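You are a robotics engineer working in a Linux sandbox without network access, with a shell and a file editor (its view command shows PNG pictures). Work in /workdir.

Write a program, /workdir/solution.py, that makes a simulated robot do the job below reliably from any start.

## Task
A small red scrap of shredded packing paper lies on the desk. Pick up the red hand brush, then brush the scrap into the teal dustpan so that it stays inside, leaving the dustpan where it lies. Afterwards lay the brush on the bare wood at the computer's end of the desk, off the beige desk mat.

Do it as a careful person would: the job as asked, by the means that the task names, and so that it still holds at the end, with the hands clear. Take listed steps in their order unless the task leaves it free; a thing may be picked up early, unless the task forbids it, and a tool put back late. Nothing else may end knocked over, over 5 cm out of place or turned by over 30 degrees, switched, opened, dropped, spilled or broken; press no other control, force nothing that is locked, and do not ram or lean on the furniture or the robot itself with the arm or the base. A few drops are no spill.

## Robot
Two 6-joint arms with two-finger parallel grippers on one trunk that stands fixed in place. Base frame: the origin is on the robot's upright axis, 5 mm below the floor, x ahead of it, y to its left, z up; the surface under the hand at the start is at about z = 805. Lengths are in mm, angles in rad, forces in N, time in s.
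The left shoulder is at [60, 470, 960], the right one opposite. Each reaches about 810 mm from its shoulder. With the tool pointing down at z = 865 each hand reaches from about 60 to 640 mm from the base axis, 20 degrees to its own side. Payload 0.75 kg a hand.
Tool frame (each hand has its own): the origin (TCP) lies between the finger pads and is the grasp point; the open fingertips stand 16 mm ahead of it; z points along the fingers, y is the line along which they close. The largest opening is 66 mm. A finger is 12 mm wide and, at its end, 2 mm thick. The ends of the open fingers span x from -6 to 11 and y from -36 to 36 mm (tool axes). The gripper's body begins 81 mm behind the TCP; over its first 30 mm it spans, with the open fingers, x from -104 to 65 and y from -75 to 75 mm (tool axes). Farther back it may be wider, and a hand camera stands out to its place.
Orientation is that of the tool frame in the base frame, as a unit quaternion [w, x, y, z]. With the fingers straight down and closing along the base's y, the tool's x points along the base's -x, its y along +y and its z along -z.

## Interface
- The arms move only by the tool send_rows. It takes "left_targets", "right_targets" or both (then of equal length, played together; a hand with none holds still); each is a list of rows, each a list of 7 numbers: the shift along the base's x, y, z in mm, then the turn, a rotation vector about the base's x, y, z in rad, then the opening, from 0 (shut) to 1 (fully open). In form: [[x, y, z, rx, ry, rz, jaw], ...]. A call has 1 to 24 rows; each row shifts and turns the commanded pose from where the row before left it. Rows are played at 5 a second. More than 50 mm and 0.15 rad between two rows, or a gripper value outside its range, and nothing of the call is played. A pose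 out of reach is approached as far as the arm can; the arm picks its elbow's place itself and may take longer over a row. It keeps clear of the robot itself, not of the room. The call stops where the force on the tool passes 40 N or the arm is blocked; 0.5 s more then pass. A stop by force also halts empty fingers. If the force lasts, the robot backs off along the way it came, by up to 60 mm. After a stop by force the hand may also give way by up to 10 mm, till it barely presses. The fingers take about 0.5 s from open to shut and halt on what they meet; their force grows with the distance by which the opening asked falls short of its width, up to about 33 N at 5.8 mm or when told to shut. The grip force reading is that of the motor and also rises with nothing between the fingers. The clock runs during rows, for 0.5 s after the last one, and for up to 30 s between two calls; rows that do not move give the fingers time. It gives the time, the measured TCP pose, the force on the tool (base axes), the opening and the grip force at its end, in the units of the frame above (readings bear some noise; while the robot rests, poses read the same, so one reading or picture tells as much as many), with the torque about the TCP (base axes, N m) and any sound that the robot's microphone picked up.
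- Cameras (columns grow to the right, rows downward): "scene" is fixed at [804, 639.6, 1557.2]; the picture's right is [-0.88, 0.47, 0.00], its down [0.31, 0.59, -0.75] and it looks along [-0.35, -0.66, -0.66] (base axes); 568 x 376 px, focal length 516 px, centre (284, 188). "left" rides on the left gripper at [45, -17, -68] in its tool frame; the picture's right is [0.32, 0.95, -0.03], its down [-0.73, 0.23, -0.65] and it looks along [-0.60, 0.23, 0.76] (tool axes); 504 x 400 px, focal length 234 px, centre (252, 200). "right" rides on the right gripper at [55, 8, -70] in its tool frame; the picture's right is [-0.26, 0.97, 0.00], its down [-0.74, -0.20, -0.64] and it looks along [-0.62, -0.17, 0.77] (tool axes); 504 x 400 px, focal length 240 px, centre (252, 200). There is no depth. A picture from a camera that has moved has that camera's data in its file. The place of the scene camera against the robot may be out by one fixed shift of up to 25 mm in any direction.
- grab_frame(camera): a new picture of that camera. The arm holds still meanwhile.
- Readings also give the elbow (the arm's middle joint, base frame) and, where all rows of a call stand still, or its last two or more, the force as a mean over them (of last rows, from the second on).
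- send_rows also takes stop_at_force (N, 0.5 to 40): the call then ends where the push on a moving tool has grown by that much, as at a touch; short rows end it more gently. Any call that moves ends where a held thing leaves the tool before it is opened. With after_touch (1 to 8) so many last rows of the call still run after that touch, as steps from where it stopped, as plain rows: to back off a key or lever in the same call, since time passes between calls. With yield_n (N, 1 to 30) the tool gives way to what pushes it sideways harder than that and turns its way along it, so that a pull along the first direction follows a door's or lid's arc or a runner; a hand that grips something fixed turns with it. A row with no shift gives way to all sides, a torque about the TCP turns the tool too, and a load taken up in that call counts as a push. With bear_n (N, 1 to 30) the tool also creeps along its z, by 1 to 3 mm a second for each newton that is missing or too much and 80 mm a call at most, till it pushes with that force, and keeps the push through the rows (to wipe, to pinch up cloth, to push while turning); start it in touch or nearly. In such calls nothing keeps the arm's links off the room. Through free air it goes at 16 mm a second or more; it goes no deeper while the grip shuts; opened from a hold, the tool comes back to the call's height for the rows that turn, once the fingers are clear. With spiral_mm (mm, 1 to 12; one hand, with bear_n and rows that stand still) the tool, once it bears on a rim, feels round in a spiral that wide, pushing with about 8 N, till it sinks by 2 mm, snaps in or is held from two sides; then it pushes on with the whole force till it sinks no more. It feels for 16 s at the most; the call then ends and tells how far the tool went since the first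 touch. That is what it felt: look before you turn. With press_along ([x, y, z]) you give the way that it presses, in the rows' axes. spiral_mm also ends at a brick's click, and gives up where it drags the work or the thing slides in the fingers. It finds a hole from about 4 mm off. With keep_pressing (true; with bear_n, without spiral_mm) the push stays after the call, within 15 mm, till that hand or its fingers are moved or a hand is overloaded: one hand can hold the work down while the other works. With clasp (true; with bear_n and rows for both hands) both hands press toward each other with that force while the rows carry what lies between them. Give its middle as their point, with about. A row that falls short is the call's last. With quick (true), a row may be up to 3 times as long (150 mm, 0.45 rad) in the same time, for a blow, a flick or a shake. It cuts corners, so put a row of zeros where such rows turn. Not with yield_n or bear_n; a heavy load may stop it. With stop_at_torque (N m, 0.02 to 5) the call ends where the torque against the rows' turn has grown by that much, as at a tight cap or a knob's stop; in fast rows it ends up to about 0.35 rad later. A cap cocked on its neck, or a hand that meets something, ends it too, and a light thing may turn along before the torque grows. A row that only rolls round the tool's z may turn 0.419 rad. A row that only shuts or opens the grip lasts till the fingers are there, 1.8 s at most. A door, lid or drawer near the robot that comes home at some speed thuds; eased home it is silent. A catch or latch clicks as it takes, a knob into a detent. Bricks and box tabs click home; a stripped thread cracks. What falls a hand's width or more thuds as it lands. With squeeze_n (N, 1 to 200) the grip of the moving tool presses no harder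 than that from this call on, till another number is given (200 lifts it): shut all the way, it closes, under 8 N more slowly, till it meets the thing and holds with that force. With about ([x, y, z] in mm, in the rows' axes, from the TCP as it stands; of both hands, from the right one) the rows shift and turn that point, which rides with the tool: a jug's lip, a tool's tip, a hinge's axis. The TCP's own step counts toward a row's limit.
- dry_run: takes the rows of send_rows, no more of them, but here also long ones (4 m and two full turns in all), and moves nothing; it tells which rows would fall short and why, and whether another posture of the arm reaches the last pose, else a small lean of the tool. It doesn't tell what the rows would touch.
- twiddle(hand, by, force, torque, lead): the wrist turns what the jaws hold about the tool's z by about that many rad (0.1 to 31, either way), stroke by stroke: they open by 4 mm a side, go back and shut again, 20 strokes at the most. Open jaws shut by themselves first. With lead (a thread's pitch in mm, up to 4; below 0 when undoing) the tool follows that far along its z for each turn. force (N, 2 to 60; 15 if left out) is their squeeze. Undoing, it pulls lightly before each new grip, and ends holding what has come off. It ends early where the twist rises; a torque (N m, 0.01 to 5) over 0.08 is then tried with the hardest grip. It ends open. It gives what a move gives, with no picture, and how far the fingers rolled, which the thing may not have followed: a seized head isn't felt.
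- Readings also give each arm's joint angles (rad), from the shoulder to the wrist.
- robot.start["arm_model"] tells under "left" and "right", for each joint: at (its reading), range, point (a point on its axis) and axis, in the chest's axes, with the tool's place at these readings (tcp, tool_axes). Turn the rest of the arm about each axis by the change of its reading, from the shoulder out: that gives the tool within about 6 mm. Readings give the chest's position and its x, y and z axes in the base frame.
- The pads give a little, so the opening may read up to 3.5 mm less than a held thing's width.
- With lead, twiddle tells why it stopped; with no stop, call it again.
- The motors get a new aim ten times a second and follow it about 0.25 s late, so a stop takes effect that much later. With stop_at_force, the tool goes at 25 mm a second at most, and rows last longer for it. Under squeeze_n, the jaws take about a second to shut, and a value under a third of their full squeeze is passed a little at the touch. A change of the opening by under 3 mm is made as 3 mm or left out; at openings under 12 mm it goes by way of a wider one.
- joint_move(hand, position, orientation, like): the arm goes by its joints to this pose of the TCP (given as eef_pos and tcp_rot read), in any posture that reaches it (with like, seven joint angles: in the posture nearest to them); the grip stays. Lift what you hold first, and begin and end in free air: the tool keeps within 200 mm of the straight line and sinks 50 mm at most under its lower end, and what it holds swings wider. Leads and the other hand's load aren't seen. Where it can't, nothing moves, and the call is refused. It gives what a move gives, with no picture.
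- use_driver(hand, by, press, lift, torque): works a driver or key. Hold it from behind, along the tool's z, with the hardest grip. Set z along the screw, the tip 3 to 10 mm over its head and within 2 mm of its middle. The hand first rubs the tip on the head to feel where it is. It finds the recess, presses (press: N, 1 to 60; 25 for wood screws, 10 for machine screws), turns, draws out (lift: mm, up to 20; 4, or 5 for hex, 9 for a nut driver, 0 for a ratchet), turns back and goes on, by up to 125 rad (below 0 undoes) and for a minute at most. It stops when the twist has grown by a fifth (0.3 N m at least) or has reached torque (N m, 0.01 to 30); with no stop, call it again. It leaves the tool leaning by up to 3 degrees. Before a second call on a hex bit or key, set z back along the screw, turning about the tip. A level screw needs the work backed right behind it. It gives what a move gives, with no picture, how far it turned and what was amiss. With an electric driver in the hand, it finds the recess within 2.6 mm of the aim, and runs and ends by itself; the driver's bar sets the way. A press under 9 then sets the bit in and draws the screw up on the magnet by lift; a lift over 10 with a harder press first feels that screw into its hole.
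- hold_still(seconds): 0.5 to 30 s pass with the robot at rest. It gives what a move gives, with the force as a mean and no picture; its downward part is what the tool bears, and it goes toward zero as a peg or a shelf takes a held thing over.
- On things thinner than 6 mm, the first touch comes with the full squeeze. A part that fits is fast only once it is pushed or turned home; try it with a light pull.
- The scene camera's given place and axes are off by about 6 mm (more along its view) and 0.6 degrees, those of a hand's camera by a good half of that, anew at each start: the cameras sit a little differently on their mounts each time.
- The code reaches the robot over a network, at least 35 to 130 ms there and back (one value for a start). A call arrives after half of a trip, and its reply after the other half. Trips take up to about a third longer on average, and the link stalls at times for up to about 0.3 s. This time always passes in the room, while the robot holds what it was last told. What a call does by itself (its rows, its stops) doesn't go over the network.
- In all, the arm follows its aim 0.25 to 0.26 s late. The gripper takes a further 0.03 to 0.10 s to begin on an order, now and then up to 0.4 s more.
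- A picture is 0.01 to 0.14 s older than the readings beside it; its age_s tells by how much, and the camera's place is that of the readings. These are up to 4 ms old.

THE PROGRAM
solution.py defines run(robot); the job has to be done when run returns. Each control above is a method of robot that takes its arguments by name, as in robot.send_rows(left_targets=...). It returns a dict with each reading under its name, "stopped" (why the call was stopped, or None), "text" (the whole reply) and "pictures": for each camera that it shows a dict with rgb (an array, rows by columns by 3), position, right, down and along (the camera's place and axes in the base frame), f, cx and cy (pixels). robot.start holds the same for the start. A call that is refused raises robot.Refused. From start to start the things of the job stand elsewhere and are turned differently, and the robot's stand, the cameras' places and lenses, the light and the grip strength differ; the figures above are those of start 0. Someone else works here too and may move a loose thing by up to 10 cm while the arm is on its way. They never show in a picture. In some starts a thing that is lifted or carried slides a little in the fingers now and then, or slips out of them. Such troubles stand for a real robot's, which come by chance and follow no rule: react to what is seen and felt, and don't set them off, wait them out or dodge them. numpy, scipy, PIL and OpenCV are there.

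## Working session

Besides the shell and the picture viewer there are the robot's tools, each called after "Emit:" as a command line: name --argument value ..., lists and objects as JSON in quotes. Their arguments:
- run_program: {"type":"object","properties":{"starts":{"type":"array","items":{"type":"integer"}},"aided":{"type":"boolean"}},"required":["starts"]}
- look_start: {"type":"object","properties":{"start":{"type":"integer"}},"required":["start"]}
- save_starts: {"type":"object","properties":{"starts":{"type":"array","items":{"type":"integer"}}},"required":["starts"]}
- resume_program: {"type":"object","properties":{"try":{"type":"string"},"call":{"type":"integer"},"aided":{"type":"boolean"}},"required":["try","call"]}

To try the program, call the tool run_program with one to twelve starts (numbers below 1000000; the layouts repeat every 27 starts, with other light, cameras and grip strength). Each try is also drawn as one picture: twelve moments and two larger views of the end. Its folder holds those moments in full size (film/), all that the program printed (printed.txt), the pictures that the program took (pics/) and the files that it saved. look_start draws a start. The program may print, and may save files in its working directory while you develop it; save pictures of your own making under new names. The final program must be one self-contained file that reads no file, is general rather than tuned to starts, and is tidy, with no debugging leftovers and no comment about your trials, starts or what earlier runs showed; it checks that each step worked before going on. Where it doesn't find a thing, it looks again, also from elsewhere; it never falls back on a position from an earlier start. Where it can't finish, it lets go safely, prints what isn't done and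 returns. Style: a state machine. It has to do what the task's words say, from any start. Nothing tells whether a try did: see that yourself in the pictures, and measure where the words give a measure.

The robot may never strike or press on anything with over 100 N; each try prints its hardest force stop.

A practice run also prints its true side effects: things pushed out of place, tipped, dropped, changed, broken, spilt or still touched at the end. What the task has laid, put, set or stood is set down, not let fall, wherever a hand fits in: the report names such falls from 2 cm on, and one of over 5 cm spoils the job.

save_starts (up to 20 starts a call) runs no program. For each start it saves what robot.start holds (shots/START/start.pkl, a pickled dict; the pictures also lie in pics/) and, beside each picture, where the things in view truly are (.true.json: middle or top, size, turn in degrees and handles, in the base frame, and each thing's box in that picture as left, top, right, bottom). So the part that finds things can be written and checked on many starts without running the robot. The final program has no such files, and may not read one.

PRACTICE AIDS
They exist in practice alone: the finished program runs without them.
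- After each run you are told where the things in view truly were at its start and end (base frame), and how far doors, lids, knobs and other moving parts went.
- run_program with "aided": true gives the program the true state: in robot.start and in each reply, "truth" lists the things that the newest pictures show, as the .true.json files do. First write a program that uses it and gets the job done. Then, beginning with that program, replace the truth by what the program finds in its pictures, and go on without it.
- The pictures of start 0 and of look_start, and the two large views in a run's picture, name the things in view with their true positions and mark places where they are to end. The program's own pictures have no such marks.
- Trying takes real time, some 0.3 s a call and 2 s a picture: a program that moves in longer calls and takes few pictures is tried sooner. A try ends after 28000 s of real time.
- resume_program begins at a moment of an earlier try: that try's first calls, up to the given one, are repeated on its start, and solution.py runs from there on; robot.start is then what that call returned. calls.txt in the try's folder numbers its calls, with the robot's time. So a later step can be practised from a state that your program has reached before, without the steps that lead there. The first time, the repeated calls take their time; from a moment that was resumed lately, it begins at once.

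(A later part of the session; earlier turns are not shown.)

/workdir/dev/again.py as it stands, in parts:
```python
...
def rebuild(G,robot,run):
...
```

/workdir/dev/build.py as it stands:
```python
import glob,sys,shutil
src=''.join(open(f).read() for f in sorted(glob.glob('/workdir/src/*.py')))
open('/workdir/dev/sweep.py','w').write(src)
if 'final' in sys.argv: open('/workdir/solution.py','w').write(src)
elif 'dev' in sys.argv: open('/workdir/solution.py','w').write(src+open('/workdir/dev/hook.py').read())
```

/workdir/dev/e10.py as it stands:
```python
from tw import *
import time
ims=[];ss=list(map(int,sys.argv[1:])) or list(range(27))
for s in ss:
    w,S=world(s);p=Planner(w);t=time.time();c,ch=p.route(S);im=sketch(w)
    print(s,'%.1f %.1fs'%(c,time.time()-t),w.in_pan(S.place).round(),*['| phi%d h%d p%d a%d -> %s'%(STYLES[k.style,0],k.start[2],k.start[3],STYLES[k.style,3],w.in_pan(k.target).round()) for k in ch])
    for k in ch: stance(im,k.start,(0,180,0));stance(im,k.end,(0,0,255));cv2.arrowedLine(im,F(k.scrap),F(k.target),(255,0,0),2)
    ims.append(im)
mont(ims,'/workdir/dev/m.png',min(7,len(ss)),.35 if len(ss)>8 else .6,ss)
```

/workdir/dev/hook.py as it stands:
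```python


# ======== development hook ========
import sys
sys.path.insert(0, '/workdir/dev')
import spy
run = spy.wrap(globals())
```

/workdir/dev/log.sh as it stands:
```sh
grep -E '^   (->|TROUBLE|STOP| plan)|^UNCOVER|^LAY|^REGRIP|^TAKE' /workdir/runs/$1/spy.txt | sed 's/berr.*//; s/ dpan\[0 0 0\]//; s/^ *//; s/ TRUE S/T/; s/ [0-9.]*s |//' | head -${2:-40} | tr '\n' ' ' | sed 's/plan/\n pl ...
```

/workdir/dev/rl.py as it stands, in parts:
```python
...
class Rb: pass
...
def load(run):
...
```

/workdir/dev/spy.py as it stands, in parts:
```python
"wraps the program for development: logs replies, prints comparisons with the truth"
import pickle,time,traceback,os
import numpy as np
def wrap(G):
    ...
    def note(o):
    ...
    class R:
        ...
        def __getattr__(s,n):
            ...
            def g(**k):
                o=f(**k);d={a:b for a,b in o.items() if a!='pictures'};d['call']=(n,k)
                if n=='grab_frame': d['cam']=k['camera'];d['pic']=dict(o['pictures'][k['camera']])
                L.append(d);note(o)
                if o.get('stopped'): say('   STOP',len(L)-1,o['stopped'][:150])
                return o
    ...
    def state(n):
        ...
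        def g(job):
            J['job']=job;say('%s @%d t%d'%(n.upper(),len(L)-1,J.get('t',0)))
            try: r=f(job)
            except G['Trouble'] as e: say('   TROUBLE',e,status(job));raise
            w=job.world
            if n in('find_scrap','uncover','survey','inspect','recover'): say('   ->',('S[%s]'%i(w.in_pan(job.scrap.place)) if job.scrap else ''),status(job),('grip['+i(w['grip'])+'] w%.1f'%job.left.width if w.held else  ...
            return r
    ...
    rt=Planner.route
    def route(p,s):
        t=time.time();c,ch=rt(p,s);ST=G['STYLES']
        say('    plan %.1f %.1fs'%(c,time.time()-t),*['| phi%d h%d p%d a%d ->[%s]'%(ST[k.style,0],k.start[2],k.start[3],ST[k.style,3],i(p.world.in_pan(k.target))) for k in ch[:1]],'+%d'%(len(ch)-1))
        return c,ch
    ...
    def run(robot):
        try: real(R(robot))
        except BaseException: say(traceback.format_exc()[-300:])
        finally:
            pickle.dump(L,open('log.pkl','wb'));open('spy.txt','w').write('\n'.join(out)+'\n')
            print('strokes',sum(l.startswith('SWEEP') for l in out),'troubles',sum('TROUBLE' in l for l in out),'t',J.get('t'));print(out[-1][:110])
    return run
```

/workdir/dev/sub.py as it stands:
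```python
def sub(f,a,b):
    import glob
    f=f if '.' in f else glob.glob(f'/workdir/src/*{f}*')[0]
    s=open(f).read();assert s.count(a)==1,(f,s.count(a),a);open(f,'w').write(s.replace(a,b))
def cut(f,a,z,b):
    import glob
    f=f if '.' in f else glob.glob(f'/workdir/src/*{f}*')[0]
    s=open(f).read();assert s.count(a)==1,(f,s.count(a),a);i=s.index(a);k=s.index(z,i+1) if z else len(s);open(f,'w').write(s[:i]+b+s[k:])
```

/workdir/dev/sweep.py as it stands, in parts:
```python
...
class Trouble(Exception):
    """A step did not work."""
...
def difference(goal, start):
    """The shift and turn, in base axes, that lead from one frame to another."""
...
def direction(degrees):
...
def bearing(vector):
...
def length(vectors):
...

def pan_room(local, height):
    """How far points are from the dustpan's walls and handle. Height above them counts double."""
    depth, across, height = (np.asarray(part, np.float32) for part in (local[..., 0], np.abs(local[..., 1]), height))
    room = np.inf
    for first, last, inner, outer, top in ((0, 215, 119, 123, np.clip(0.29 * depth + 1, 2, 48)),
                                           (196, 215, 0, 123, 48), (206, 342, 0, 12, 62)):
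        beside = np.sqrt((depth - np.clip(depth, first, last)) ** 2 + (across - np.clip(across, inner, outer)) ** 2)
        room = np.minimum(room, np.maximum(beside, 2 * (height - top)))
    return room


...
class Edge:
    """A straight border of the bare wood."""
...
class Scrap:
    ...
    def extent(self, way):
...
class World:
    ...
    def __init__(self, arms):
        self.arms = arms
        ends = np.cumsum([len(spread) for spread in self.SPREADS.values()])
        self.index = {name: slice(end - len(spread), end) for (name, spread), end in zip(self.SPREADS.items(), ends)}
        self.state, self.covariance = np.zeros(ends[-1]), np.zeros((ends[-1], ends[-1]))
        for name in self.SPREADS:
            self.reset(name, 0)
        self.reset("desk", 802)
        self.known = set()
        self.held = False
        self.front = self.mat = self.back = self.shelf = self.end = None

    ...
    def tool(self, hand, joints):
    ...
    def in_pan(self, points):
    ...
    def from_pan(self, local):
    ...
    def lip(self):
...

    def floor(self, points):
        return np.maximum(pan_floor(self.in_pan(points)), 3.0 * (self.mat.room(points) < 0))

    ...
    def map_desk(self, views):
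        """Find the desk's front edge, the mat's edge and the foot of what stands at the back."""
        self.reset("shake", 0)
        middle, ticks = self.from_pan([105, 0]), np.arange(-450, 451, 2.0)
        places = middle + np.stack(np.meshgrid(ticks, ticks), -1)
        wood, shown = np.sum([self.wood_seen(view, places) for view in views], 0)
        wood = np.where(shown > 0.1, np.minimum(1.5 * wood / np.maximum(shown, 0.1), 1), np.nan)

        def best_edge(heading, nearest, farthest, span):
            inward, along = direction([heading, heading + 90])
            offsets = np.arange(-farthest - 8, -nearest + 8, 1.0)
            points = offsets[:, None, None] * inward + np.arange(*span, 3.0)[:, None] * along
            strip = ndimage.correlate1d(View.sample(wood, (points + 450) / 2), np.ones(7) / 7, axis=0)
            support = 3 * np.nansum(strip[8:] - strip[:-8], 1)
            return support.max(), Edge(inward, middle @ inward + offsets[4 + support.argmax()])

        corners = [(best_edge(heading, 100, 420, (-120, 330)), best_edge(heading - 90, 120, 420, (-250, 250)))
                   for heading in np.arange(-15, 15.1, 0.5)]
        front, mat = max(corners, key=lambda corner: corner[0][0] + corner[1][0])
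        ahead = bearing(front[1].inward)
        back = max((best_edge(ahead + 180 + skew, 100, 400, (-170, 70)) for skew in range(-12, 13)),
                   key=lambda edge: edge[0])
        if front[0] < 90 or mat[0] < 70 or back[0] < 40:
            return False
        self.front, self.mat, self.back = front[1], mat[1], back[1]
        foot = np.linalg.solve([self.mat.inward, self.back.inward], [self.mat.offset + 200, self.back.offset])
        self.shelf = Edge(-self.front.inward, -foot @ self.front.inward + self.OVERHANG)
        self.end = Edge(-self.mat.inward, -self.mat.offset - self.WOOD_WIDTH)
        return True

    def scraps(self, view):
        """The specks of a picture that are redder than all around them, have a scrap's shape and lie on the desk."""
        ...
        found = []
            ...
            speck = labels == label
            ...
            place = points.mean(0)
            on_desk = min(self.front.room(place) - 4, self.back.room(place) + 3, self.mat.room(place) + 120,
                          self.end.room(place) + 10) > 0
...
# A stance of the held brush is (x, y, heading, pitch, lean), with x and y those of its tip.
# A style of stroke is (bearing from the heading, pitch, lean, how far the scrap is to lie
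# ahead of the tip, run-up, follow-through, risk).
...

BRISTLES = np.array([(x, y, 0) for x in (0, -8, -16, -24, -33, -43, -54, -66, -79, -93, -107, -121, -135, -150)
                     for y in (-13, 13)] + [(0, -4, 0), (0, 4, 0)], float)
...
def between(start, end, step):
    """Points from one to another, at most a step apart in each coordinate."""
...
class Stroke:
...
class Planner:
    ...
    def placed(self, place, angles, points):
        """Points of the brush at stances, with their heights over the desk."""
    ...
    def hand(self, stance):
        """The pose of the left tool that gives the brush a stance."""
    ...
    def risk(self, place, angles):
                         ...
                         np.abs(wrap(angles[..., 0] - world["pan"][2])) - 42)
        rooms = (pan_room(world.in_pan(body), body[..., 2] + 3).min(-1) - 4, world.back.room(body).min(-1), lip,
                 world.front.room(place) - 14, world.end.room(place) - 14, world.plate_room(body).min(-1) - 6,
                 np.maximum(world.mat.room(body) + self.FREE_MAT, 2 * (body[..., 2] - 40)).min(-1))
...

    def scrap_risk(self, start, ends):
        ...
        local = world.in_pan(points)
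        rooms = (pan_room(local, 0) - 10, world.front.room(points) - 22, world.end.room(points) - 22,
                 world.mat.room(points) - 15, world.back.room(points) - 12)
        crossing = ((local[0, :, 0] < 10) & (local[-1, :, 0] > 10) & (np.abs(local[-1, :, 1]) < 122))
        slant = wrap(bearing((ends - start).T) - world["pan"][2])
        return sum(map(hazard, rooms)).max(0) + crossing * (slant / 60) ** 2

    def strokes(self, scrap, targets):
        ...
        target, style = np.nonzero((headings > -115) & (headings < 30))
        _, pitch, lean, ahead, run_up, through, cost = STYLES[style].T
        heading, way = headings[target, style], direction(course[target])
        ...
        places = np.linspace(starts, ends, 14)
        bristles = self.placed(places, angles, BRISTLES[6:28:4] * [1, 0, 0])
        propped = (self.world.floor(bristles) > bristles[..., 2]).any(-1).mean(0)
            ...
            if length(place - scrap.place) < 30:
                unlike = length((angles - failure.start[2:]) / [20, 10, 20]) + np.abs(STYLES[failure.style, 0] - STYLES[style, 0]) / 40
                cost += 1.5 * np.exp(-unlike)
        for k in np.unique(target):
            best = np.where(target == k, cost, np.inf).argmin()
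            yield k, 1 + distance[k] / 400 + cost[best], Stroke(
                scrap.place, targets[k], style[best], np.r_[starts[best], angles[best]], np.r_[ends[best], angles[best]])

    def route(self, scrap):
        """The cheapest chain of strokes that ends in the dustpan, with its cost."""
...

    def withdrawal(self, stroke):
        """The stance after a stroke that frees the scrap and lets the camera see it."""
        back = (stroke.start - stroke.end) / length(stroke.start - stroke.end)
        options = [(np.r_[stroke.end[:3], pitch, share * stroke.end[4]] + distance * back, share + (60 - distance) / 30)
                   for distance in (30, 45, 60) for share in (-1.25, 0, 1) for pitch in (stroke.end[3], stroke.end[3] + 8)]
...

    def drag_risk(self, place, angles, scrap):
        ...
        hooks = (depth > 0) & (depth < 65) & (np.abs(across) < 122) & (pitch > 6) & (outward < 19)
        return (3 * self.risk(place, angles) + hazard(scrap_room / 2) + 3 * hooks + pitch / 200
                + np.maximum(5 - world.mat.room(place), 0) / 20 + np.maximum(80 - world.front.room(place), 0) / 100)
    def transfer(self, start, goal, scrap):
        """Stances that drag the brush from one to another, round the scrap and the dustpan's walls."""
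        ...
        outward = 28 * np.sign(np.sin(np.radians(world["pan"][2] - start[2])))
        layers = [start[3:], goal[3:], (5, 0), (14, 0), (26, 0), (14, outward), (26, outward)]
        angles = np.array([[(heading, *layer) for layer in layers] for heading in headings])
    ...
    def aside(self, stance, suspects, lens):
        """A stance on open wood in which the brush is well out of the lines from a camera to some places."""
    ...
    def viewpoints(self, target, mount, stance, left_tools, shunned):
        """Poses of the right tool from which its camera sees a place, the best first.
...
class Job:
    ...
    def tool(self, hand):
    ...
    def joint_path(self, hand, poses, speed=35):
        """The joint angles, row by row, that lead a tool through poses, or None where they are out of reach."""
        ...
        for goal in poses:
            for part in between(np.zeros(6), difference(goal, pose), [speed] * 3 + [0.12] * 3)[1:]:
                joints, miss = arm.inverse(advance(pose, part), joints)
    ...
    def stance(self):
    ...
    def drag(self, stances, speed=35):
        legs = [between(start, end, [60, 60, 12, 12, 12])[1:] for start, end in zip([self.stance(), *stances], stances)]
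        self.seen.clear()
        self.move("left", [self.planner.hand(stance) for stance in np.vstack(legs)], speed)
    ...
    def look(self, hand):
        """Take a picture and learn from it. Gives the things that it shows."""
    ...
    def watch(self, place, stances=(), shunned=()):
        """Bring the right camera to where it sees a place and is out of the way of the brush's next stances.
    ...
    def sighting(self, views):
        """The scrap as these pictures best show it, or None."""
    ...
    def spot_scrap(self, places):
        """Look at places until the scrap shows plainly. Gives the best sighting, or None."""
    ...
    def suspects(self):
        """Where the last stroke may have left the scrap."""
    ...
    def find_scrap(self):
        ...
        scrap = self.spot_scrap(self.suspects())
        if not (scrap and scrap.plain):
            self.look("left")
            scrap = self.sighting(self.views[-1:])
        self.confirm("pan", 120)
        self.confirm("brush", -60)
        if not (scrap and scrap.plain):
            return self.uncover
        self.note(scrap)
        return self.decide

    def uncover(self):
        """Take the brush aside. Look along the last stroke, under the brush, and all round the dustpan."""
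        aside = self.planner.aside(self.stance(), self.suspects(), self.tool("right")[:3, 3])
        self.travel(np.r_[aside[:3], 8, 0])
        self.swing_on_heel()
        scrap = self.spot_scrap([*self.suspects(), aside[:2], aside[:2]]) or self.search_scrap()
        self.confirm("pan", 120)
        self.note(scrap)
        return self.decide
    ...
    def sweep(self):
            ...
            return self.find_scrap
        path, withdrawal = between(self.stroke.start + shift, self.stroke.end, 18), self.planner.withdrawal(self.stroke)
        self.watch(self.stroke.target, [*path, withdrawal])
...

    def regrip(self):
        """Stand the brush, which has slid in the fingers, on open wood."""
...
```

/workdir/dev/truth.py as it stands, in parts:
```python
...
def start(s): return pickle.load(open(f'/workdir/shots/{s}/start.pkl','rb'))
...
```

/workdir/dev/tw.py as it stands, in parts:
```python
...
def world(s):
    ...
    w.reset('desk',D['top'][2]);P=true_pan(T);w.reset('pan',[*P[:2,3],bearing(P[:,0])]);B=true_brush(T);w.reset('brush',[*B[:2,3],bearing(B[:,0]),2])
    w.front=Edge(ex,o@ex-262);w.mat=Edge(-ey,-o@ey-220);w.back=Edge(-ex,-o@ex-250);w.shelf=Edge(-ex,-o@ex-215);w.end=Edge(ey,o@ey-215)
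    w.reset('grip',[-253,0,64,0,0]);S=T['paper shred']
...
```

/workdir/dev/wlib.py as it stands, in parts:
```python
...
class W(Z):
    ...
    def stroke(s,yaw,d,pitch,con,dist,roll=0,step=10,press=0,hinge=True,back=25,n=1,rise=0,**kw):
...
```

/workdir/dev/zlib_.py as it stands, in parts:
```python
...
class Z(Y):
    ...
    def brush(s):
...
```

```bash
cd /workdir; python - <<'E'
import sys;sys.path.insert(0,'dev')
from sub import *
# world: the box's flank
sub('world','self.front = self.mat = self.back = self.shelf = self.end = None','self.front = self.mat = self.back = self.flank = self.shelf = self.end = None')
sub('world','''    def floor(self, points):''','''    def box_room(self, points):
        """How far points are from the box at the back, beside which the wood goes on for a way."""
        before, beside = self.back.room(points), self.flank.room(points)
        room = np.where(np.minimum(before, beside) > 0, np.hypot(before, beside), np.maximum(before, beside))
        return np.minimum(room, before + 70)

    def floor(self, points):''')
sub('world','''        self.end = Edge(-self.mat.inward, -self.mat.offset - self.WOOD_WIDTH)
''','''        self.end = Edge(-self.mat.inward, -self.mat.offset - self.WOOD_WIDTH)
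        support, flank = best_edge(bearing(self.back.inward) + 90, -130, 100, self.back.room(middle) + [8, 40])
        self.flank = flank if support > 15 else Edge(flank.inward, 1000)
''')
sub('world','self.back.room(place) + 3,','self.box_room(place) + 3,')
# plans
cut('plan','# A style of stroke is','BRISTLES =','''# A style of stroke is (bearing from the heading at its start and at its end, pitch, lean,
# how far the scrap is to lie ahead of the tip, run-up, follow-through, risk). The scrap is
# pushed by the side of the bristles, pushed by their front, or drawn along under them.
STYLES = np.array(
    [(side * first, side * last, pitch, -side * 22, ahead, 24, -10, risk + pitch_risk + max(88 - first, 0) * pitch / 130)
     for side in (1, -1)
     for first, last, risk in ((66, 66, 0.4), (77, 77, 0), (88, 88, 0), (100, 100, 0), (112, 112, 0.5), (112, 88, 0.3),
                               (124, 100, 1.0))
     for pitch, ahead, pitch_risk in ((4, -28, 0), (6, -21, 0.1), (10, -16, 0.4), (14, -13, 1.0), (17, -11, 2.2))]
    + [(angle, angle, 12, 0, 0, 16, -6, 0.5 + (angle / 28) ** 2) for angle in (-35, -24, -12, 0, 12, 24)]
    + [(angle, angle, 22, 0, -12, 32, 0, 0.9 + abs(angle - 180) / 40) for angle in (150, 165, 180, 195, 210)])

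''')
sub('plan','''        rooms = (pan_room(world.in_pan(body), body[..., 2] + 3).min(-1) - 4, world.back.room(body).min(-1), lip,
''','''        give = 12 * np.sin(np.radians(angles[..., :1])) ** 2 * (np.arange(body.shape[-2]) < len(BRISTLES))
        rooms = (pan_room(world.in_pan(body), body[..., 2] + 3).min(-1) - 4, (world.box_room(body) + give).min(-1), lip,
''')
sub('plan','world.back.room(points) - 12)','world.box_room(points) - 12)')
cut('plan','''        _, pitch, lean, ahead, run_up''','''        bristles = self.placed(places''','''        first, last, pitch, lean, ahead, run_up, through, cost = STYLES[style].T
        heading, way = headings[target, style], direction(course[target])
        angles = np.linspace(np.c_[heading, pitch, lean], np.c_[heading + first - last, pitch, lean], 14)
        progress = np.linspace(-run_up - scrap.extent(way), distance[target] + through, 14)
        places = scrap.place + way * progress[..., None] - ahead[:, None] * direction(angles[..., 0])
        stances = np.concatenate([places, angles], -1)
''')
sub('plan','''                unlike = length((angles - failure.start[2:]) / [20, 10, 20]) + np.abs(STYLES[failure.style, 0] - STYLES[style, 0]) / 40
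''','''                unlike = length((angles[0] - failure.start[2:]) / [20, 10, 20]) + np.abs(STYLES[failure.style, 0] - first) / 40
''')
cut('plan','''            yield k, 1 + distance[k]''','''    def route''','''            yield k, 1 + distance[k] / 400 + cost[best], Stroke(scrap.place, targets[k], style[best], *stances[[0, -1], best])

''')
sub('plan','''        back = (stroke.start - stroke.end) / length(stroke.start - stroke.end)
''','''        back = np.r_[direction(bearing(stroke.scrap - stroke.target)), 0, 0, 0]
''')
sub('dev/tw.py',"w.shelf=Edge","w.flank=Edge(-ey,-o@ey+88);w.shelf=Edge")
sub('dev/e10.py',"'| phi%d h%d p%d a%d -> %s'%(STYLES[k.style,0],k.start[2],k.start[3],STYLES[k.style,3],","'| phi%d/%d h%d p%d -> %s'%(*STYLES[k.style,:2],k.start[2],k.start[3],")
sub('dev/spy.py',"'| phi%d h%d p%d a%d ->[%s]'%(ST[k.style,0],k.start[2],k.start[3],ST[k.style,3],","'| phi%d/%d h%d p%d ->[%s]'%(*ST[k.style,:2],k.start[2],k.start[3],")
E
python dev/build.py; cd dev; python e10.py 2 3 13 16 19 23 24 25
```

```text
2 11.5 12.2s [376. -89.] | phi112/88 h-63 p4 -> [ 300. -178.] | phi88/88 h-89 p4 -> [ 180. -178.] | phi0/0 h-5 p12 -> [ -30. -160.] | phi-24/-24 h-66 p12 -> [-30.  15.] | phi-100/-100 h-69 p6 -> [115.  45.]
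3 23.4 5.4s [410. -62.] | phi100/100 h-68 p4 -> [ 255. -178.] | phi0/0 h-8 p12 -> [ -16. -160.] | phi-35/-35 h-60 p12 -> [-16. -45.] | phi-66/-66 h-66 p14 -> [30. 15.] | phi-112/-88 h-53 p10 -> [115.  45.]
13 14.6 7.2s [ 381. -144.] | phi88/88 h-82 p4 -> [ 255. -178.] | phi0/0 h-13 p12 -> [ -30. -160.] | phi-35/-35 h-64 p12 -> [-30. -45.] | phi-100/-100 h-48 p14 -> [70. 45.] | phi-88/-88 h-72 p6 -> [115.  70.]
16 13.3 7.3s [ 346. -239.] | phi12/12 h-45 p12 -> [ 255. -178.] | phi0/0 h-3 p12 -> [ -30. -160.] | phi-35/-35 h-59 p12 -> [-16.  15.] | phi-100/-100 h-67 p10 -> [115.  45.]
19 13.9 10.9s [347. -47.] | phi88/88 h-75 p10 -> [255. -70.] | phi88/88 h0 p10 -> [ 255. -178.] | phi0/0 h-5 p12 -> [ -30. -160.] | phi-24/-24 h-68 p12 -> [-30.  15.] | phi-100/-100 h-70 p6 -> [115.  45.]
23 15.9 6.7s [ 413. -102.] | phi88/88 h-83 p4 -> [ 255. -178.] | phi0/0 h-24 p12 -> [ -16. -160.] | phi-35/-35 h-60 p12 -> [-48. -45.] | phi-112/-88 h-60 p10 -> [115.  45.]
24 9.4 10.0s [ 306. -140.] | phi88/88 h-53 p4 -> [ 255. -178.] | phi0/0 h-5 p12 -> [ -30. -160.] | phi-24/-24 h-68 p12 -> [-30.  15.] | phi-100/-100 h-70 p6 -> [115.  45.]
25 27.4 4.7s [398.  -4.] | phi88/88 h-37 p6 -> [ 255. -178.] | phi0/0 h-3 p12 -> [ -16. -160.] | phi-35/-35 h-55 p12 -> [-16.  45.] | phi-100/-100 h-51 p10 -> [30. 70.] | phi-124/-100 h-56 p10 -> [115.  70.]
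```

```bash
cd /workdir; python - <<'E'
import sys;sys.path.insert(0,'dev')
from sub import *
sub('plan','pan_room(local, 0) - 10,','pan_room(local, 0) - 14,')
sub('job','''            for part in between(np.zeros(6), difference(goal, pose), [speed] * 3 + [0.12] * 3)[1:]:''',
'''            for part in between(np.zeros(6), difference(goal, pose), [speed] * 3 + [max(speed / 400, 0.12)] * 3)[1:]:''')
sub('job','''        legs = [between(start, end, [60, 60, 12, 12, 12])[1:] for start, end in zip([self.stance(), *stances], stances)]
''','''        step = np.array([60, 60, 12, 12, 12]) * max(speed / 48, 1)
        legs = [between(start, end, step)[1:] for start, end in zip([self.stance(), *stances], stances)]
''')
cut('job','''        path, withdrawal = between(self.stroke.start''','''    def regrip''','''        path = self.planner.rows(self.stroke, shift)
        self.watch(self.stroke.target, [self.planner.withdrawal(self.stroke), *path])
        self.scrap = Scrap(self.stroke.target, scrap.half)
        self.drag(path[:1])
        self.drag(path[1:], max(1.5 * length(path[1] - path[0]), 30))
        return self.withdraw

    def withdraw(self):
        """Take the brush back off the scrap, unless that is seen to have stayed behind."""
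        self.look("right")
        scrap = self.sighting(self.views[-1:])
        if not scrap and self.world.floor(self.stroke.target):
            scrap = self.spot_scrap([self.stroke.scrap])
        if scrap and scrap.plain and length(scrap.place - self.stroke.target) > 35:
            self.scrap = scrap
        else:
            self.drag([self.planner.withdrawal(self.stroke)], 20)
        return self.find_scrap

''')
sub('plan','''    def withdrawal(self, stroke):''','''    def rows(self, stroke, shift):
        """The stances of a stroke whose start is shifted, row by row. Only a brisk one gets the scrap over the lip."""
        before, after = self.world.in_pan(np.array([stroke.scrap, stroke.target]))
        tries = sum(length(place - stroke.scrap) < 30 for place, _ in self.failures)
        pace = min(60 + 15 * tries, 90) if crosses_lip(before, after) else 20
        way = stroke.end - stroke.start - shift
        shares = np.r_[np.arange(0, length(way[:2]) - 5, pace) / length(way[:2]), 1]
        return stroke.start + shift + shares[:, None] * way

    def withdrawal(self, stroke):''')
sub('plan','''        crossing = ((local[0, :, 0] < 10) & (local[-1, :, 0] > 10) & (np.abs(local[-1, :, 1]) < 122))
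''','')
sub('plan','+ crossing * (slant','+ crosses_lip(local[0], local[-1]) * (slant')
sub('world','''def pan_room(''','''def crosses_lip(before, after):
    return (before[..., 0] < 10) & (after[..., 0] > 10) & (np.abs(after[..., 1]) < 122)


def pan_room(''')
sub('job','''        if not (scrap and scrap.plain):
            return self.uncover
        self.note(scrap)
        return self.decide
''','''        if not (scrap and scrap.plain):
            return self.peek
        self.note(scrap)
        return self.decide

    def peek(self):
        """Raise the handle and look under the brush."""
        steep = np.r_[self.stance()[:3], 28, 0]
        if self.planner.risk(steep[:2], steep[2:]) > 3:
            return self.uncover
        self.watch(self.scrap.place, [steep])
        self.drag([steep], 20)
        scrap = self.spot_scrap([steep[:2] - 25 * direction(steep[2])] * 2 + [self.world.from_pan([170, 0])])
        if not (scrap and scrap.plain):
            return self.uncover
        self.note(scrap)
        return self.decide
''')
sub('dev/spy.py',"('find_scrap','uncover',","('find_scrap','peek','uncover',")
sub('dev/log.sh',"^UNCOVER|","^UNCOVER|^PEEK|")
E
python dev/build.py dev
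```

```text
(no output)
```

Emit:
run_program --starts '[40,43,46,51]' --aided true

```text
start 40: the program ran to its end; ended at 353 s after 161 calls; force stops 0; side effects: none; picture: runs/039_start40/film.png
truly, at the start (base frame, mm): hand brush middle [449.0, 126.0, 832.0], turned -95.0 degrees; paper shred middle [325.0, -43.0, 792.0], turned -66.0 degrees; dustpan top [543.0, -228.0, 795.0], turned -10.0 degrees; standing desk right end top [517.0, -142.0, 790.0], turned -95.0 degrees; mouse middle [610.0, 233.0, 813.0], turned -107.0 degrees; desk up button middle [247.0, -164.0, 727.0], slid to -0.0 (shut 0.0, open 2.0); desk down button middle [245.0, -193.0, 727.0], slid to -0.0 (shut 0.0, open 2.0); dustpan middle [506.0, -221.0, 822.0], turned -10.0 degrees; desk sitting height button middle [243.0, -222.0, 727.0], slid to -0.0 (shut 0.0, open 2.0); computer glass door middle [481.0, -529.0, 916.0], turned to 0.0 degrees (shut 0.0, open 100.0)
truly, at the end (base frame, mm): hand brush middle [512.0, -16.0, 829.0], turned -6.0 degrees; dustpan top [543.0, -228.0, 795.0], turned -10.0 degrees; standing desk right end top [517.0, -142.0, 790.0], turned -95.0 degrees; dustpan middle [506.0, -221.0, 822.0], turned -10.0 degrees; mini radio tuning dial middle [833.0, 29.0, 1001.0], turned to 0.0 degrees (shut 0.0, open 270.0); mini radio power button middle [840.0, 17.0, 967.0], slid to -0.0 (shut 0.0, open 2.0); toadstool figure middle [869.0, 50.0, 1090.0], turned -75.0 degrees; mouse middle [610.0, 233.0, 813.0], turned -107.0 degrees; mini radio middle [874.0, 49.0, 986.0], turned -95.0 degrees; keycap box middle [868.0, -175.0, 844.0], turned -78.0 degrees; monitor power button middle [829.0, 133.0, 1002.0], slid to -0.0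 (shut 0.0, open 2.0); computer glass door middle [481.0, -529.0, 916.0], turned to 0.0 degrees (shut 0.0, open 100.0)
truly, parts that move: desk up button slides from 0 (shut) to 2 (open) mm: -0 at the start, -0 to -0 on the way, -0 at the end; desk down button slides from 0 (shut) to 2 (open) mm: -0 at the start, -0 to -0 on the way, -0 at the end; desk sitting height button slides from 0 (shut) to 2 (open) mm: -0 at the start, -0 to -0 on the way, -0 at the end; computer glass door turns from 0 (shut) to 100 (open) degrees: 0 at the start, 0 to 0 on the way, 0 at the end; desk keyboard menu key slides from 0 (shut) to 4 (open) mm: -0 at the start, -0 to -0 on the way, -0 at the end; desk keyboard function key slides from 0 (shut) to 4 (open) mm: -0 at the start, -0 to -0 on the way, -0 at the end; desk keyboard slash key slides from 0 (shut) to 4 (open) mm: -0 at the start, -0 to -0 on the way, -0 at the end; monitor power button slides from 0 (shut) to 2 (open) mm: -0 at the start, -0 to -0 on the way, -0 at the end
Trouble in approach: left hand out of reach, approached as far as the arm can
Trouble in approach: left hand out of reach, approached as far as the arm can
Trouble in approach: a pose is out of the left arm's reach
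Trouble in approach: a pose is out of the left arm's reach
Trouble in approach: a pose is out of the left arm's reach
Trouble in approach: a pose is out of the left arm's reach
Trouble in approach: a pose is out of the left arm's reach
Trouble in approach: a pose is out of the left arm's reach
Trouble in inspect: the job does not hold yet
Not done: the scrap is not in the dustpan.
strokes 7 troubles 9 t 352.5
LET_GO @160 t350

start 43: the simulator could not run this start; take another

start 46: the program ran to its end; ended at 307 s after 151 calls; force stops 0; side effects: none; picture: runs/039_start46/film.png
truly, at the start (base frame, mm): hand brush middle [418.0, 144.0, 839.0], turned -95.0 degrees; paper shred middle [282.0, -150.0, 799.0], turned -43.0 degrees; dustpan top [494.0, -204.0, 802.0], turned -2.0 degrees; standing desk right end top [485.0, -124.0, 797.0], turned -95.0 degrees; computer glass door middle [447.0, -511.0, 922.0], turned to 0.0 degrees (shut 0.0, open 100.0); dustpan middle [456.0, -203.0, 829.0], turned -2.0 degrees; mouse middle [580.0, 251.0, 820.0], turned -107.0 degrees; elephant plush middle [744.0, -524.0, 1233.0]
truly, at the end (base frame, mm): hand brush middle [488.0, -1.0, 836.0], turned -5.0 degrees; paper shred middle [513.0, -253.0, 803.0], turned 45.0 degrees; dustpan top [496.0, -204.0, 802.0], turned -2.0 degrees; standing desk right end top [485.0, -124.0, 797.0], turned -95.0 degrees; dustpan middle [458.0, -203.0, 829.0], turned -2.0 degrees; computer glass door middle [447.0, -511.0, 922.0], turned to 0.0 degrees (shut 0.0, open 100.0); mouse middle [580.0, 251.0, 820.0], turned -107.0 degrees; mini radio tuning dial middle [801.0, 46.0, 1008.0], turned to 0.0 degrees (shut 0.0, open 270.0);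 mini radio power button middle [808.0, 34.0, 974.0], slid to -0.0 (shut 0.0, open 2.0)
truly, parts that move: computer glass door turns from 0 (shut) to 100 (open) degrees: 0 at the start, 0 to 0 on the way, 0 at the end; desk keyboard second shift key slides from 0 (shut) to 4 (open) mm: -0 at the start, -0 to -0 on the way, -0 at the end; monitor power button slides from 0 (shut) to 2 (open) mm: -0 at the start, -0 to -0 on the way, -0 at the end; desk keyboard enter key slides from 0 (shut) to 4 (open) mm: -0 at the start, -0 to -0 on the way, -0 at the end; desk keyboard backslash key slides from 0 (shut) to 4 (open) mm: -0 at the start, -0 to -0 on the way, -0 at the end; desk keyboard backspace key slides from 0 (shut) to 4 (open) mm: -0 at the start, -0 to -0 on the way, -0 at the end; mini radio tuning dial turns from 0 (shut) to 270 (open) degrees: 0 at the start, 0 to 0 on the way, 0 at the end; desk keyboard close-bracket key slides from 0 (shut) to 4 (open) mm: -0 at the start, -0 to -0 on the way, -0 at the end
strokes 8 troubles 0 t 307.0
   -> S[116 49]  TRUE S[115 48 a47 t0] dpan[2 0 0] berr[-1 0 z0 y0.1]

start 51: the simulator could not run this start; take another
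```

```bash
cd /workdir; sh dev/log.sh 039_start40 30; sh dev/log.sh 039_start46; ls runs | tail -4
```

```text
-> S[380 -144] T[381 -144 a124 t0]  TAKE_HANDLE @20 t22 -> S[381 -144] T[381 -144 a124 t0]  
 plan 14.2 phi88/88 h-82 p4 ->[255 -178] +4 -> S[249 -176] T[249 -175 a95 t0]  
 plan 12.9 phi0/0 h-12 p12 ->[-30 -160] +3 -> S[-31 -153] T[-30 -153 a85 t0]  
 plan 9.5 phi-35/-35 h-64 p12 ->[-30 -45] +1 -> S[-30 -45] T[-50 -115 a65 t0]  PEEK @60 t111 -> S[-30 -45] T[-50 -115 a65 t0]  UNCOVER @60 t111 -> S[-50 -113] T[-50 -115 a65 t0]  
 plan 19.0 phi-66/-66 h-45 p10 ->[-30 -15] +1 -> S[-30 -15] T[-50 -115 a65 t0]  PEEK @74 t139 -> S[-30 -15] T[-50 -115 a65 t0]  UNCOVER @74 t139 -> S[-67 -84] T[-66 -85 a60 t0]  
 plan 52.6 phi-66/-66 h-60 p10 ->[-16 15] +1 -> S[-81 -63] T[-79 -64 a48 t0]  
 plan 82.5 phi-100/-100 h-55 p10 ->[115 70] +0 TROUBLE left hand out of reach, approached as far as the arm can T[-79 -64 a48 t0]  -> S[-81 -63] T[-79 -64 a48 t0]  -> S[-79 -63] T[-79 -64 a48 t0]  
 plan 58.4 phi-77/-77 h-61 p10 ->[-16 15] +1 TROUBLE left hand out of reach, approached as far as the arm can T[-79 -64 a48 t0]  -> S[-79 -63] T[-79 -64 a48 t0]  -> S[-79 -63] T[-79 -64 a48 t0]  
 plan 57.7 phi-77/-77 h-55 p10 ->[-48 -15] +1 

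-> S[346 -47] T[347 -47 a139 t0]  TAKE_HANDLE @20 t23 -> S[347 -46] T[347 -47 a139 t0]  
 plan 14.1 phi77/77 h-64 p10 ->[255 -70] +4 -> S[275 -64] T[277 -64 a139 t0]  
 plan 12.4 phi77/77 h0 p10 ->[255 -160] +3 -> S[262 -142] T[261 -141 a175 t0]  
 plan 10.0 phi88/88 h-10 p10 ->[255 -178] +3 -> S[262 -167] T[256 -164 a175 t0]  
 plan 8.7 phi0/0 h-2 p12 ->[-30 -160] +2 -> S[256 -164] T[256 -164 a175 t0]  
 plan 8.5 phi0/0 h-2 p12 ->[-30 -160] +2 -> S[-42 -163] T[256 -164 a175 t0]  
 plan 5.3 phi-24/-24 h-71 p12 ->[-30 15] +1 -> S[-30 14] T[256 -164 a175 t0]  PEEK @88 t185 -> S[-48 -25] T[256 -164 a175 t0]  
 plan 4.6 phi-88/-88 h-62 p10 ->[115 70] +0 -> S[115 71] T[72 34 a42 t0]  PEEK @109 t228 -> S[115 71] T[72 34 a42 t0]  UNCOVER @117 t240 -> S[72 34] T[72 34 a43 t0] dpan[2 0 0]  
 plan 1.8 phi-88/-88 h-79 p4 ->[115 45] +0 -> S[114 48] T[115 48 a47 t0] dpan[2 0 0]  LAY_DOWN @135 t279 -> S[116 49] T[115 48 a47 t0] dpan[2 0 0]  

039_start40
039_start43
039_start46
039_start51
```

```bash
cd /workdir; ls -la --time-style=full-iso runs/039_start43 runs/039_start51 runs/039_start40 | cut -c24-; ls runs/039_start43/pics | tail -3; tail -3 runs/039_start43/*.txt runs/039_start51/*.txt; ps aux --sort=-%cpu | head -5; free -m
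```

```text
nt     4096 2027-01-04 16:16:38.365607726 +0000 .
nt     4096 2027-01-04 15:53:02.389555973 +0000 ..
nt     3433 1970-01-01 00:00:00.000000000 +0000 calls.txt
nt     4096 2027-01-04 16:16:37.529607696 +0000 film
nt  1575875 1970-01-01 00:00:00.000000000 +0000 film.png
nt 37588224 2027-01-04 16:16:21.229607100 +0000 log.pkl
nt     4096 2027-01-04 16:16:18.203711645 +0000 pics
nt      645 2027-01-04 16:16:21.232484124 +0000 printed.txt
nt    70266 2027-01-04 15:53:01.386767812 +0000 solution.py
nt     9658 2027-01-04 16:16:21.232484124 +0000 spy.txt



nt  4096 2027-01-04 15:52:53.077555633 +0000 .
nt  4096 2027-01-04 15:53:02.389555973 +0000 ..
nt 12288 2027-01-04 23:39:39.718089875 +0000 .link
nt  4096 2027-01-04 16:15:44.895895560 +0000 pics
nt     0 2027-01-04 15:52:53.065074658 +0000 printed.txt
nt 70266 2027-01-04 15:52:52.766905565 +0000 solution.py



nt  4096 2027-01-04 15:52:52.721555620 +0000 .
nt  4096 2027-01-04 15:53:02.389555973 +0000 ..
nt  4096 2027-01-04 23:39:39.358089862 +0000 .link
nt  4096 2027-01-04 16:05:02.509931599 +0000 pics
nt     0 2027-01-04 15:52:52.701101419 +0000 printed.txt
nt 70266 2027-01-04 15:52:52.404688397 +0000 solution.py
190_right.png
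191_left.json
191_left.png
USER       PID %CPU %MEM    VSZ   RSS TTY      STAT START   TIME COMMAND
root         1  0.2  0.3  65424 13128 ?        S<Ll 07:42   2:11 /process_api --firecracker-init --addr 0.0.0.0:2024 --max-ws-buffer-size 32768 --block-local-connections --log-vsock-port 5002 --control-vsock-port 5001 --listen-vsock-port 2024 --tcp-readiness-only --auth-required
root      6387  0.1  0.0      0     0 ?        I    23:39   0:00 [kdamond.0]
root        15  0.0  0.0      0     0 ?        I    07:42   0:04 [rcu_preempt]
               total        used        free      shared  buff/cache   available
Mem:            3984         332        3678          13         194        3651
Swap:              0           0           0tail: option used in invalid context -- 3
```

```bash
cd /workdir; dmesg 2>&1 | grep -i -E 'oom|killed' | tail -5; for s in 43 51; do ls -l --time-style=full-iso runs/039_start$s/pics/*.png | tail -n 8 | awk '{print $7,$9}'; done; python - <<'E'
import cv2,glob,numpy as np
rows=[]
for r in ('039_start43','039_start51'):
    fs=sorted(glob.glob(f'runs/{r}/pics/*.png'))[-4:]
    rows.append(np.hstack([cv2.imread(f) for f in fs]))
cv2.imwrite('dev/m.png',cv2.resize(np.vstack(rows),None,fx=.7,fy=.7,interpolation=cv2.INTER_AREA))
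E
```

```text
00:00:00.000000000 runs/039_start43/pics/176_right.png
00:00:00.000000000 runs/039_start43/pics/178_right.png
00:00:00.000000000 runs/039_start43/pics/183_right.png
00:00:00.000000000 runs/039_start43/pics/184_right.png
00:00:00.000000000 runs/039_start43/pics/186_right.png
00:00:00.000000000 runs/039_start43/pics/188_right.png
00:00:00.000000000 runs/039_start43/pics/190_right.png
00:00:00.000000000 runs/039_start43/pics/191_left.png
00:00:00.000000000 runs/039_start51/pics/098_right.png
00:00:00.000000000 runs/039_start51/pics/102_right.png
00:00:00.000000000 runs/039_start51/pics/105_right.png
00:00:00.000000000 runs/039_start51/pics/108_right.png
00:00:00.000000000 runs/039_start51/pics/114_right.png
00:00:00.000000000 runs/039_start51/pics/115_right.png
00:00:00.000000000 runs/039_start51/pics/118_right.png
00:00:00.000000000 runs/039_start51/pics/120_right.png
```

View /workdir/dev/m.png

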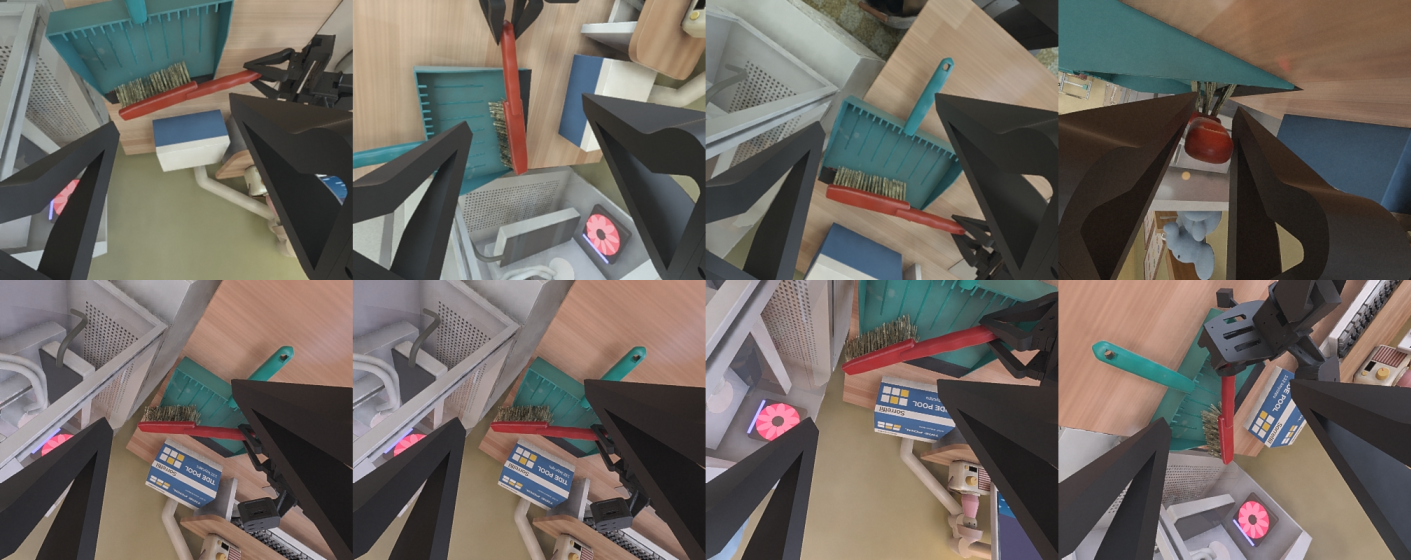

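```bash
cd /workdir/dev; cat rl.py; cat > e18.py <<'E'
from rl import *
import again,sweep,time,signal,traceback
L=pickle.load(open('/workdir/runs/039_start46/log.pkl','rb'));r=Rb();r.start=[d for d in L[1:101] if 'pic' not in d][-1]
t=time.time();j=again.rebuild(vars(sweep),r,'039_start46');print('rebuild',time.time()-t,len(j.views));p=j.planner;w=j.world
def T(n,f):
    t=time.time();o=f();print(n,round(time.time()-t,2));return o
k=T('route',lambda:p.route(j.scrap))[1][0]
path=T('transfer',lambda:p.transfer(j.stance(),k.start,j.scrap));print(len(path))
T('viewpoints',lambda:p.viewpoints(j.scrap.place,j.mounts['right'],path[-1],[p.hand(s) for s in path],()))
T('viewpoints1',lambda:p.viewpoints(j.scrap.place,j.mounts['right'],path[-1],[p.hand(path[-1])],()))
T('aside',lambda:p.aside(j.stance(),j.suspects(),j.tool('right')[:3,3]));T('rest',p.resting_place)
T('map',lambda:w.map_desk(j.views[:14]));T('scraps',lambda:w.scraps(j.views[-1]));T('jp',lambda:j.joint_path('left',[p.hand(s) for s in path]))
def h(*a): raise TimeoutError
signal.signal(signal.SIGALRM,h);signal.alarm(40)
try: T('neg',lambda:p.transfer(np.r_[j.stance()[:3],-1,0],k.start,j.scrap))
except TimeoutError: print('HANG',traceback.format_exc()[-500:])
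E
timeout 300 python e18.py
```

```text
"replay logs"
import sys,pickle;sys.path.insert(0,'/workdir/dev')
import sweep
from sweep import *
from mont import mont
np.set_printoptions(precision=1,suppress=True,linewidth=200)
class Rb: pass
def things(d):
    tr=d.get('truth') or []
    if isinstance(tr,dict): tr=tr['things']
    return {t['name']+('_top' if 'top' in t else ''):t for t in tr}
def load(run):
    L=pickle.load(open(f'/workdir/runs/{run}/log.pkl','rb'));st=int(run.split('start')[1])
    r=Rb();r.start=L[0];arms={h:Arm(r,h) for h in('left','right')};V=[];T={}
    for d in L:
        T.update(things(d))
        if 'left_eef_pos' in d: last=d
        pics={d['cam']:d['pic']} if 'pic' in d else d.get('pictures') or {}
        for c,p in pics.items():
            if c=='scene': continue
            for a in arms.values(): a.read(last)
            v=View(c,p,arms);v.T=dict(T);v.raw=p['rgb'];v.width=last['left_grip_width'];V.append(v)
    return arms,V
def true_pan(T):
    P=T['dustpan'];z=T['standing desk right end_top']['top'][2];return frame(attitude(P['yaw']+180),[*(P['centre'][:2]+171.5*direction(P['yaw'])),z])
def true_brush(T):
    B=T['hand brush'];return frame(attitude(B['yaw']),[*(B['centre'][:2]+138*direction(B['yaw'])),B['centre'][2]-39])
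def draw(v,poses):
    im=cv2.resize(v.raw,None,fx=2,fy=2)
    for c,col in(('teal',(0,255,0)),('red',(255,255,0))):
        for p in v.outlines[c][0]: cv2.circle(im,tuple((p*2+.5).round().astype(int)),1,col,-1)
    for n,P in poses.items():
        for c,k in SHAPES[n]: cv2.polylines(im,[cv2.convexHull((v.project(apply(P,k))*2+.5).round().astype(np.int32))],True,(255,0,255),1)
    return im
def errs(w,T,held=False):
    o=[]
    for n,f in(('pan',true_pan),('brush',true_brush)):
        if n in w.known and not(held and n=='brush'):
            d=difference(w.pose(n),f(T));o.append(np.r_[d[:3],np.degrees(d[5])].round(1))
    return o
def edge_errs(w,T):
    D=T['standing desk right end_top'];R=attitude(D['yaw']+90)[:2,:2];P=lambda x,y:np.array(D['top'][:2])+R@[x,y]
    sh=w.pose('pan')@np.linalg.inv(true_pan(T));P2=lambda x,y:apply(sh,[*P(x,y),D['top'][2]])
    return np.array([w.front.room(P2(-262,-100)),w.front.room(P2(-262,200)),w.mat.room(P2(-190,220)),w.mat.room(P2(200,220)),w.back.room(P2(250,-50)),w.back.room(P2(250,100))]).round()
rebuild 8.357229709625244 35
route 6.3
transfer 0.76
28
viewpoints 0.22
viewpoints1 0.1
aside 0.06
rest 1.01
map 0.48
scraps 0.07
jp 0.03
neg 0.72
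```

```bash
cd /workdir/dev; sed -i '/^k=T/,$d' e18.py; cat >> e18.py <<'E'
def h(*a): raise TimeoutError
signal.signal(signal.SIGALRM,h)
a=p.aside(j.stance(),j.suspects(),j.tool('right')[:3,3])
for pitch in(3,0,-1,-3):
  for g in (np.r_[a[:3],8,0],np.r_[w.from_pan([30,80]),-80,4,22]):
    signal.alarm(20)
    try: T(f'p{pitch}',lambda:p.transfer(np.r_[w.from_pan([60,90]),-75,pitch,0],g,j.scrap))
    except TimeoutError: print('HANG',pitch,[l for l in traceback.format_exc().split('\n') if 'transfer' in l][-1])
E
timeout 300 python e18.py; grep -n "grey_erosion\|while " sweep.py
```

```text
rebuild 8.14906930923462 35
p3 1.46
p3 0.37
p0 1.48
p0 0.37
HANG -1   File "/workdir/dev/sweep.py", line 855, in transfer
p-1 0.36
HANG -3   File "/workdir/dev/sweep.py", line 855, in transfer
p-3 0.37
791:        while queue:
854:        while True:
855:            stepped = ndimage.grey_erosion(to_go, structure=-steps[..., None], mode="nearest")
861:        while node != last:
1054:        """Drag the brush to a stance while the right hand keeps out of its way."""
1134:        while thing not in self.seen:
1175:        while not world.map_desk(self.views):
1356:        """The state that follows a failed one: recover while there is patience, then wind up."""
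1368:    while state:
```

```bash
cd /workdir; python - <<'E'
import sys;sys.path.insert(0,'dev')
from sub import *
sub('plan','3 * hooks + pitch / 200','3 * hooks + np.abs(pitch) / 200')
sub('plan','''        while True:
            stepped''','''        for _ in range(300):
            stepped''')
sub('plan','''        while node != last:
            x, y, heading, layer = node''','''        while node != last:
            if len(path) > 300:
                raise Trouble("there is no way for the brush")
            x, y, heading, layer = node''')
sub('plan','layers = [start[3:], goal[3:],','layers = [(max(start[3], 4), start[4]), goal[3:],')
sub('dev/spy.py','import pickle,time,traceback,os','import pickle,time,traceback,os,signal')
sub('dev/spy.py','''                o=f(**k);''','''                signal.alarm(0)
                if time.time()-J['t0']>2400 or len(L)>420: raise SystemError('watchdog: too long')
                o=f(**k);signal.alarm(240);''')
sub('dev/spy.py','''        try: real(R(robot))''','''        def bark(*a): raise SystemError('watchdog: stuck')
        J['t0']=time.time();signal.signal(signal.SIGALRM,bark);signal.alarm(240)
        try: real(R(robot))''')
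sub('dev/spy.py','''            pickle.dump(L,''','''            signal.alarm(0);pickle.dump(L,''')
sub('dev/spy.py',"'t',J.get('t'))","'t',J.get('t'),'wall',int(time.time()-J['t0']),'cpu',int(time.process_time()))")
sub('dev/spy.py',"format_exc()[-300:]","format_exc()[-700:]")
import cv2,glob,numpy as np
ims=[]
for r,n in (('039_start43',36),('039_start51',12)):
    for f in sorted(glob.glob(f'runs/{r}/pics/*right.png'))[-n:]:
        im=cv2.imread(f)[:290];cv2.putText(im,r[-2:]+' '+f.split('/')[-1][:3],(2,25),0,1,(0,255,255),2);ims.append(im)
cv2.imwrite('dev/m.png',cv2.resize(np.vstack([np.hstack(ims[i:i+6]) for i in range(0,48,6)]),None,fx=.55,fy=.55,interpolation=cv2.INTER_AREA))
E
```

```text
(no output)
```

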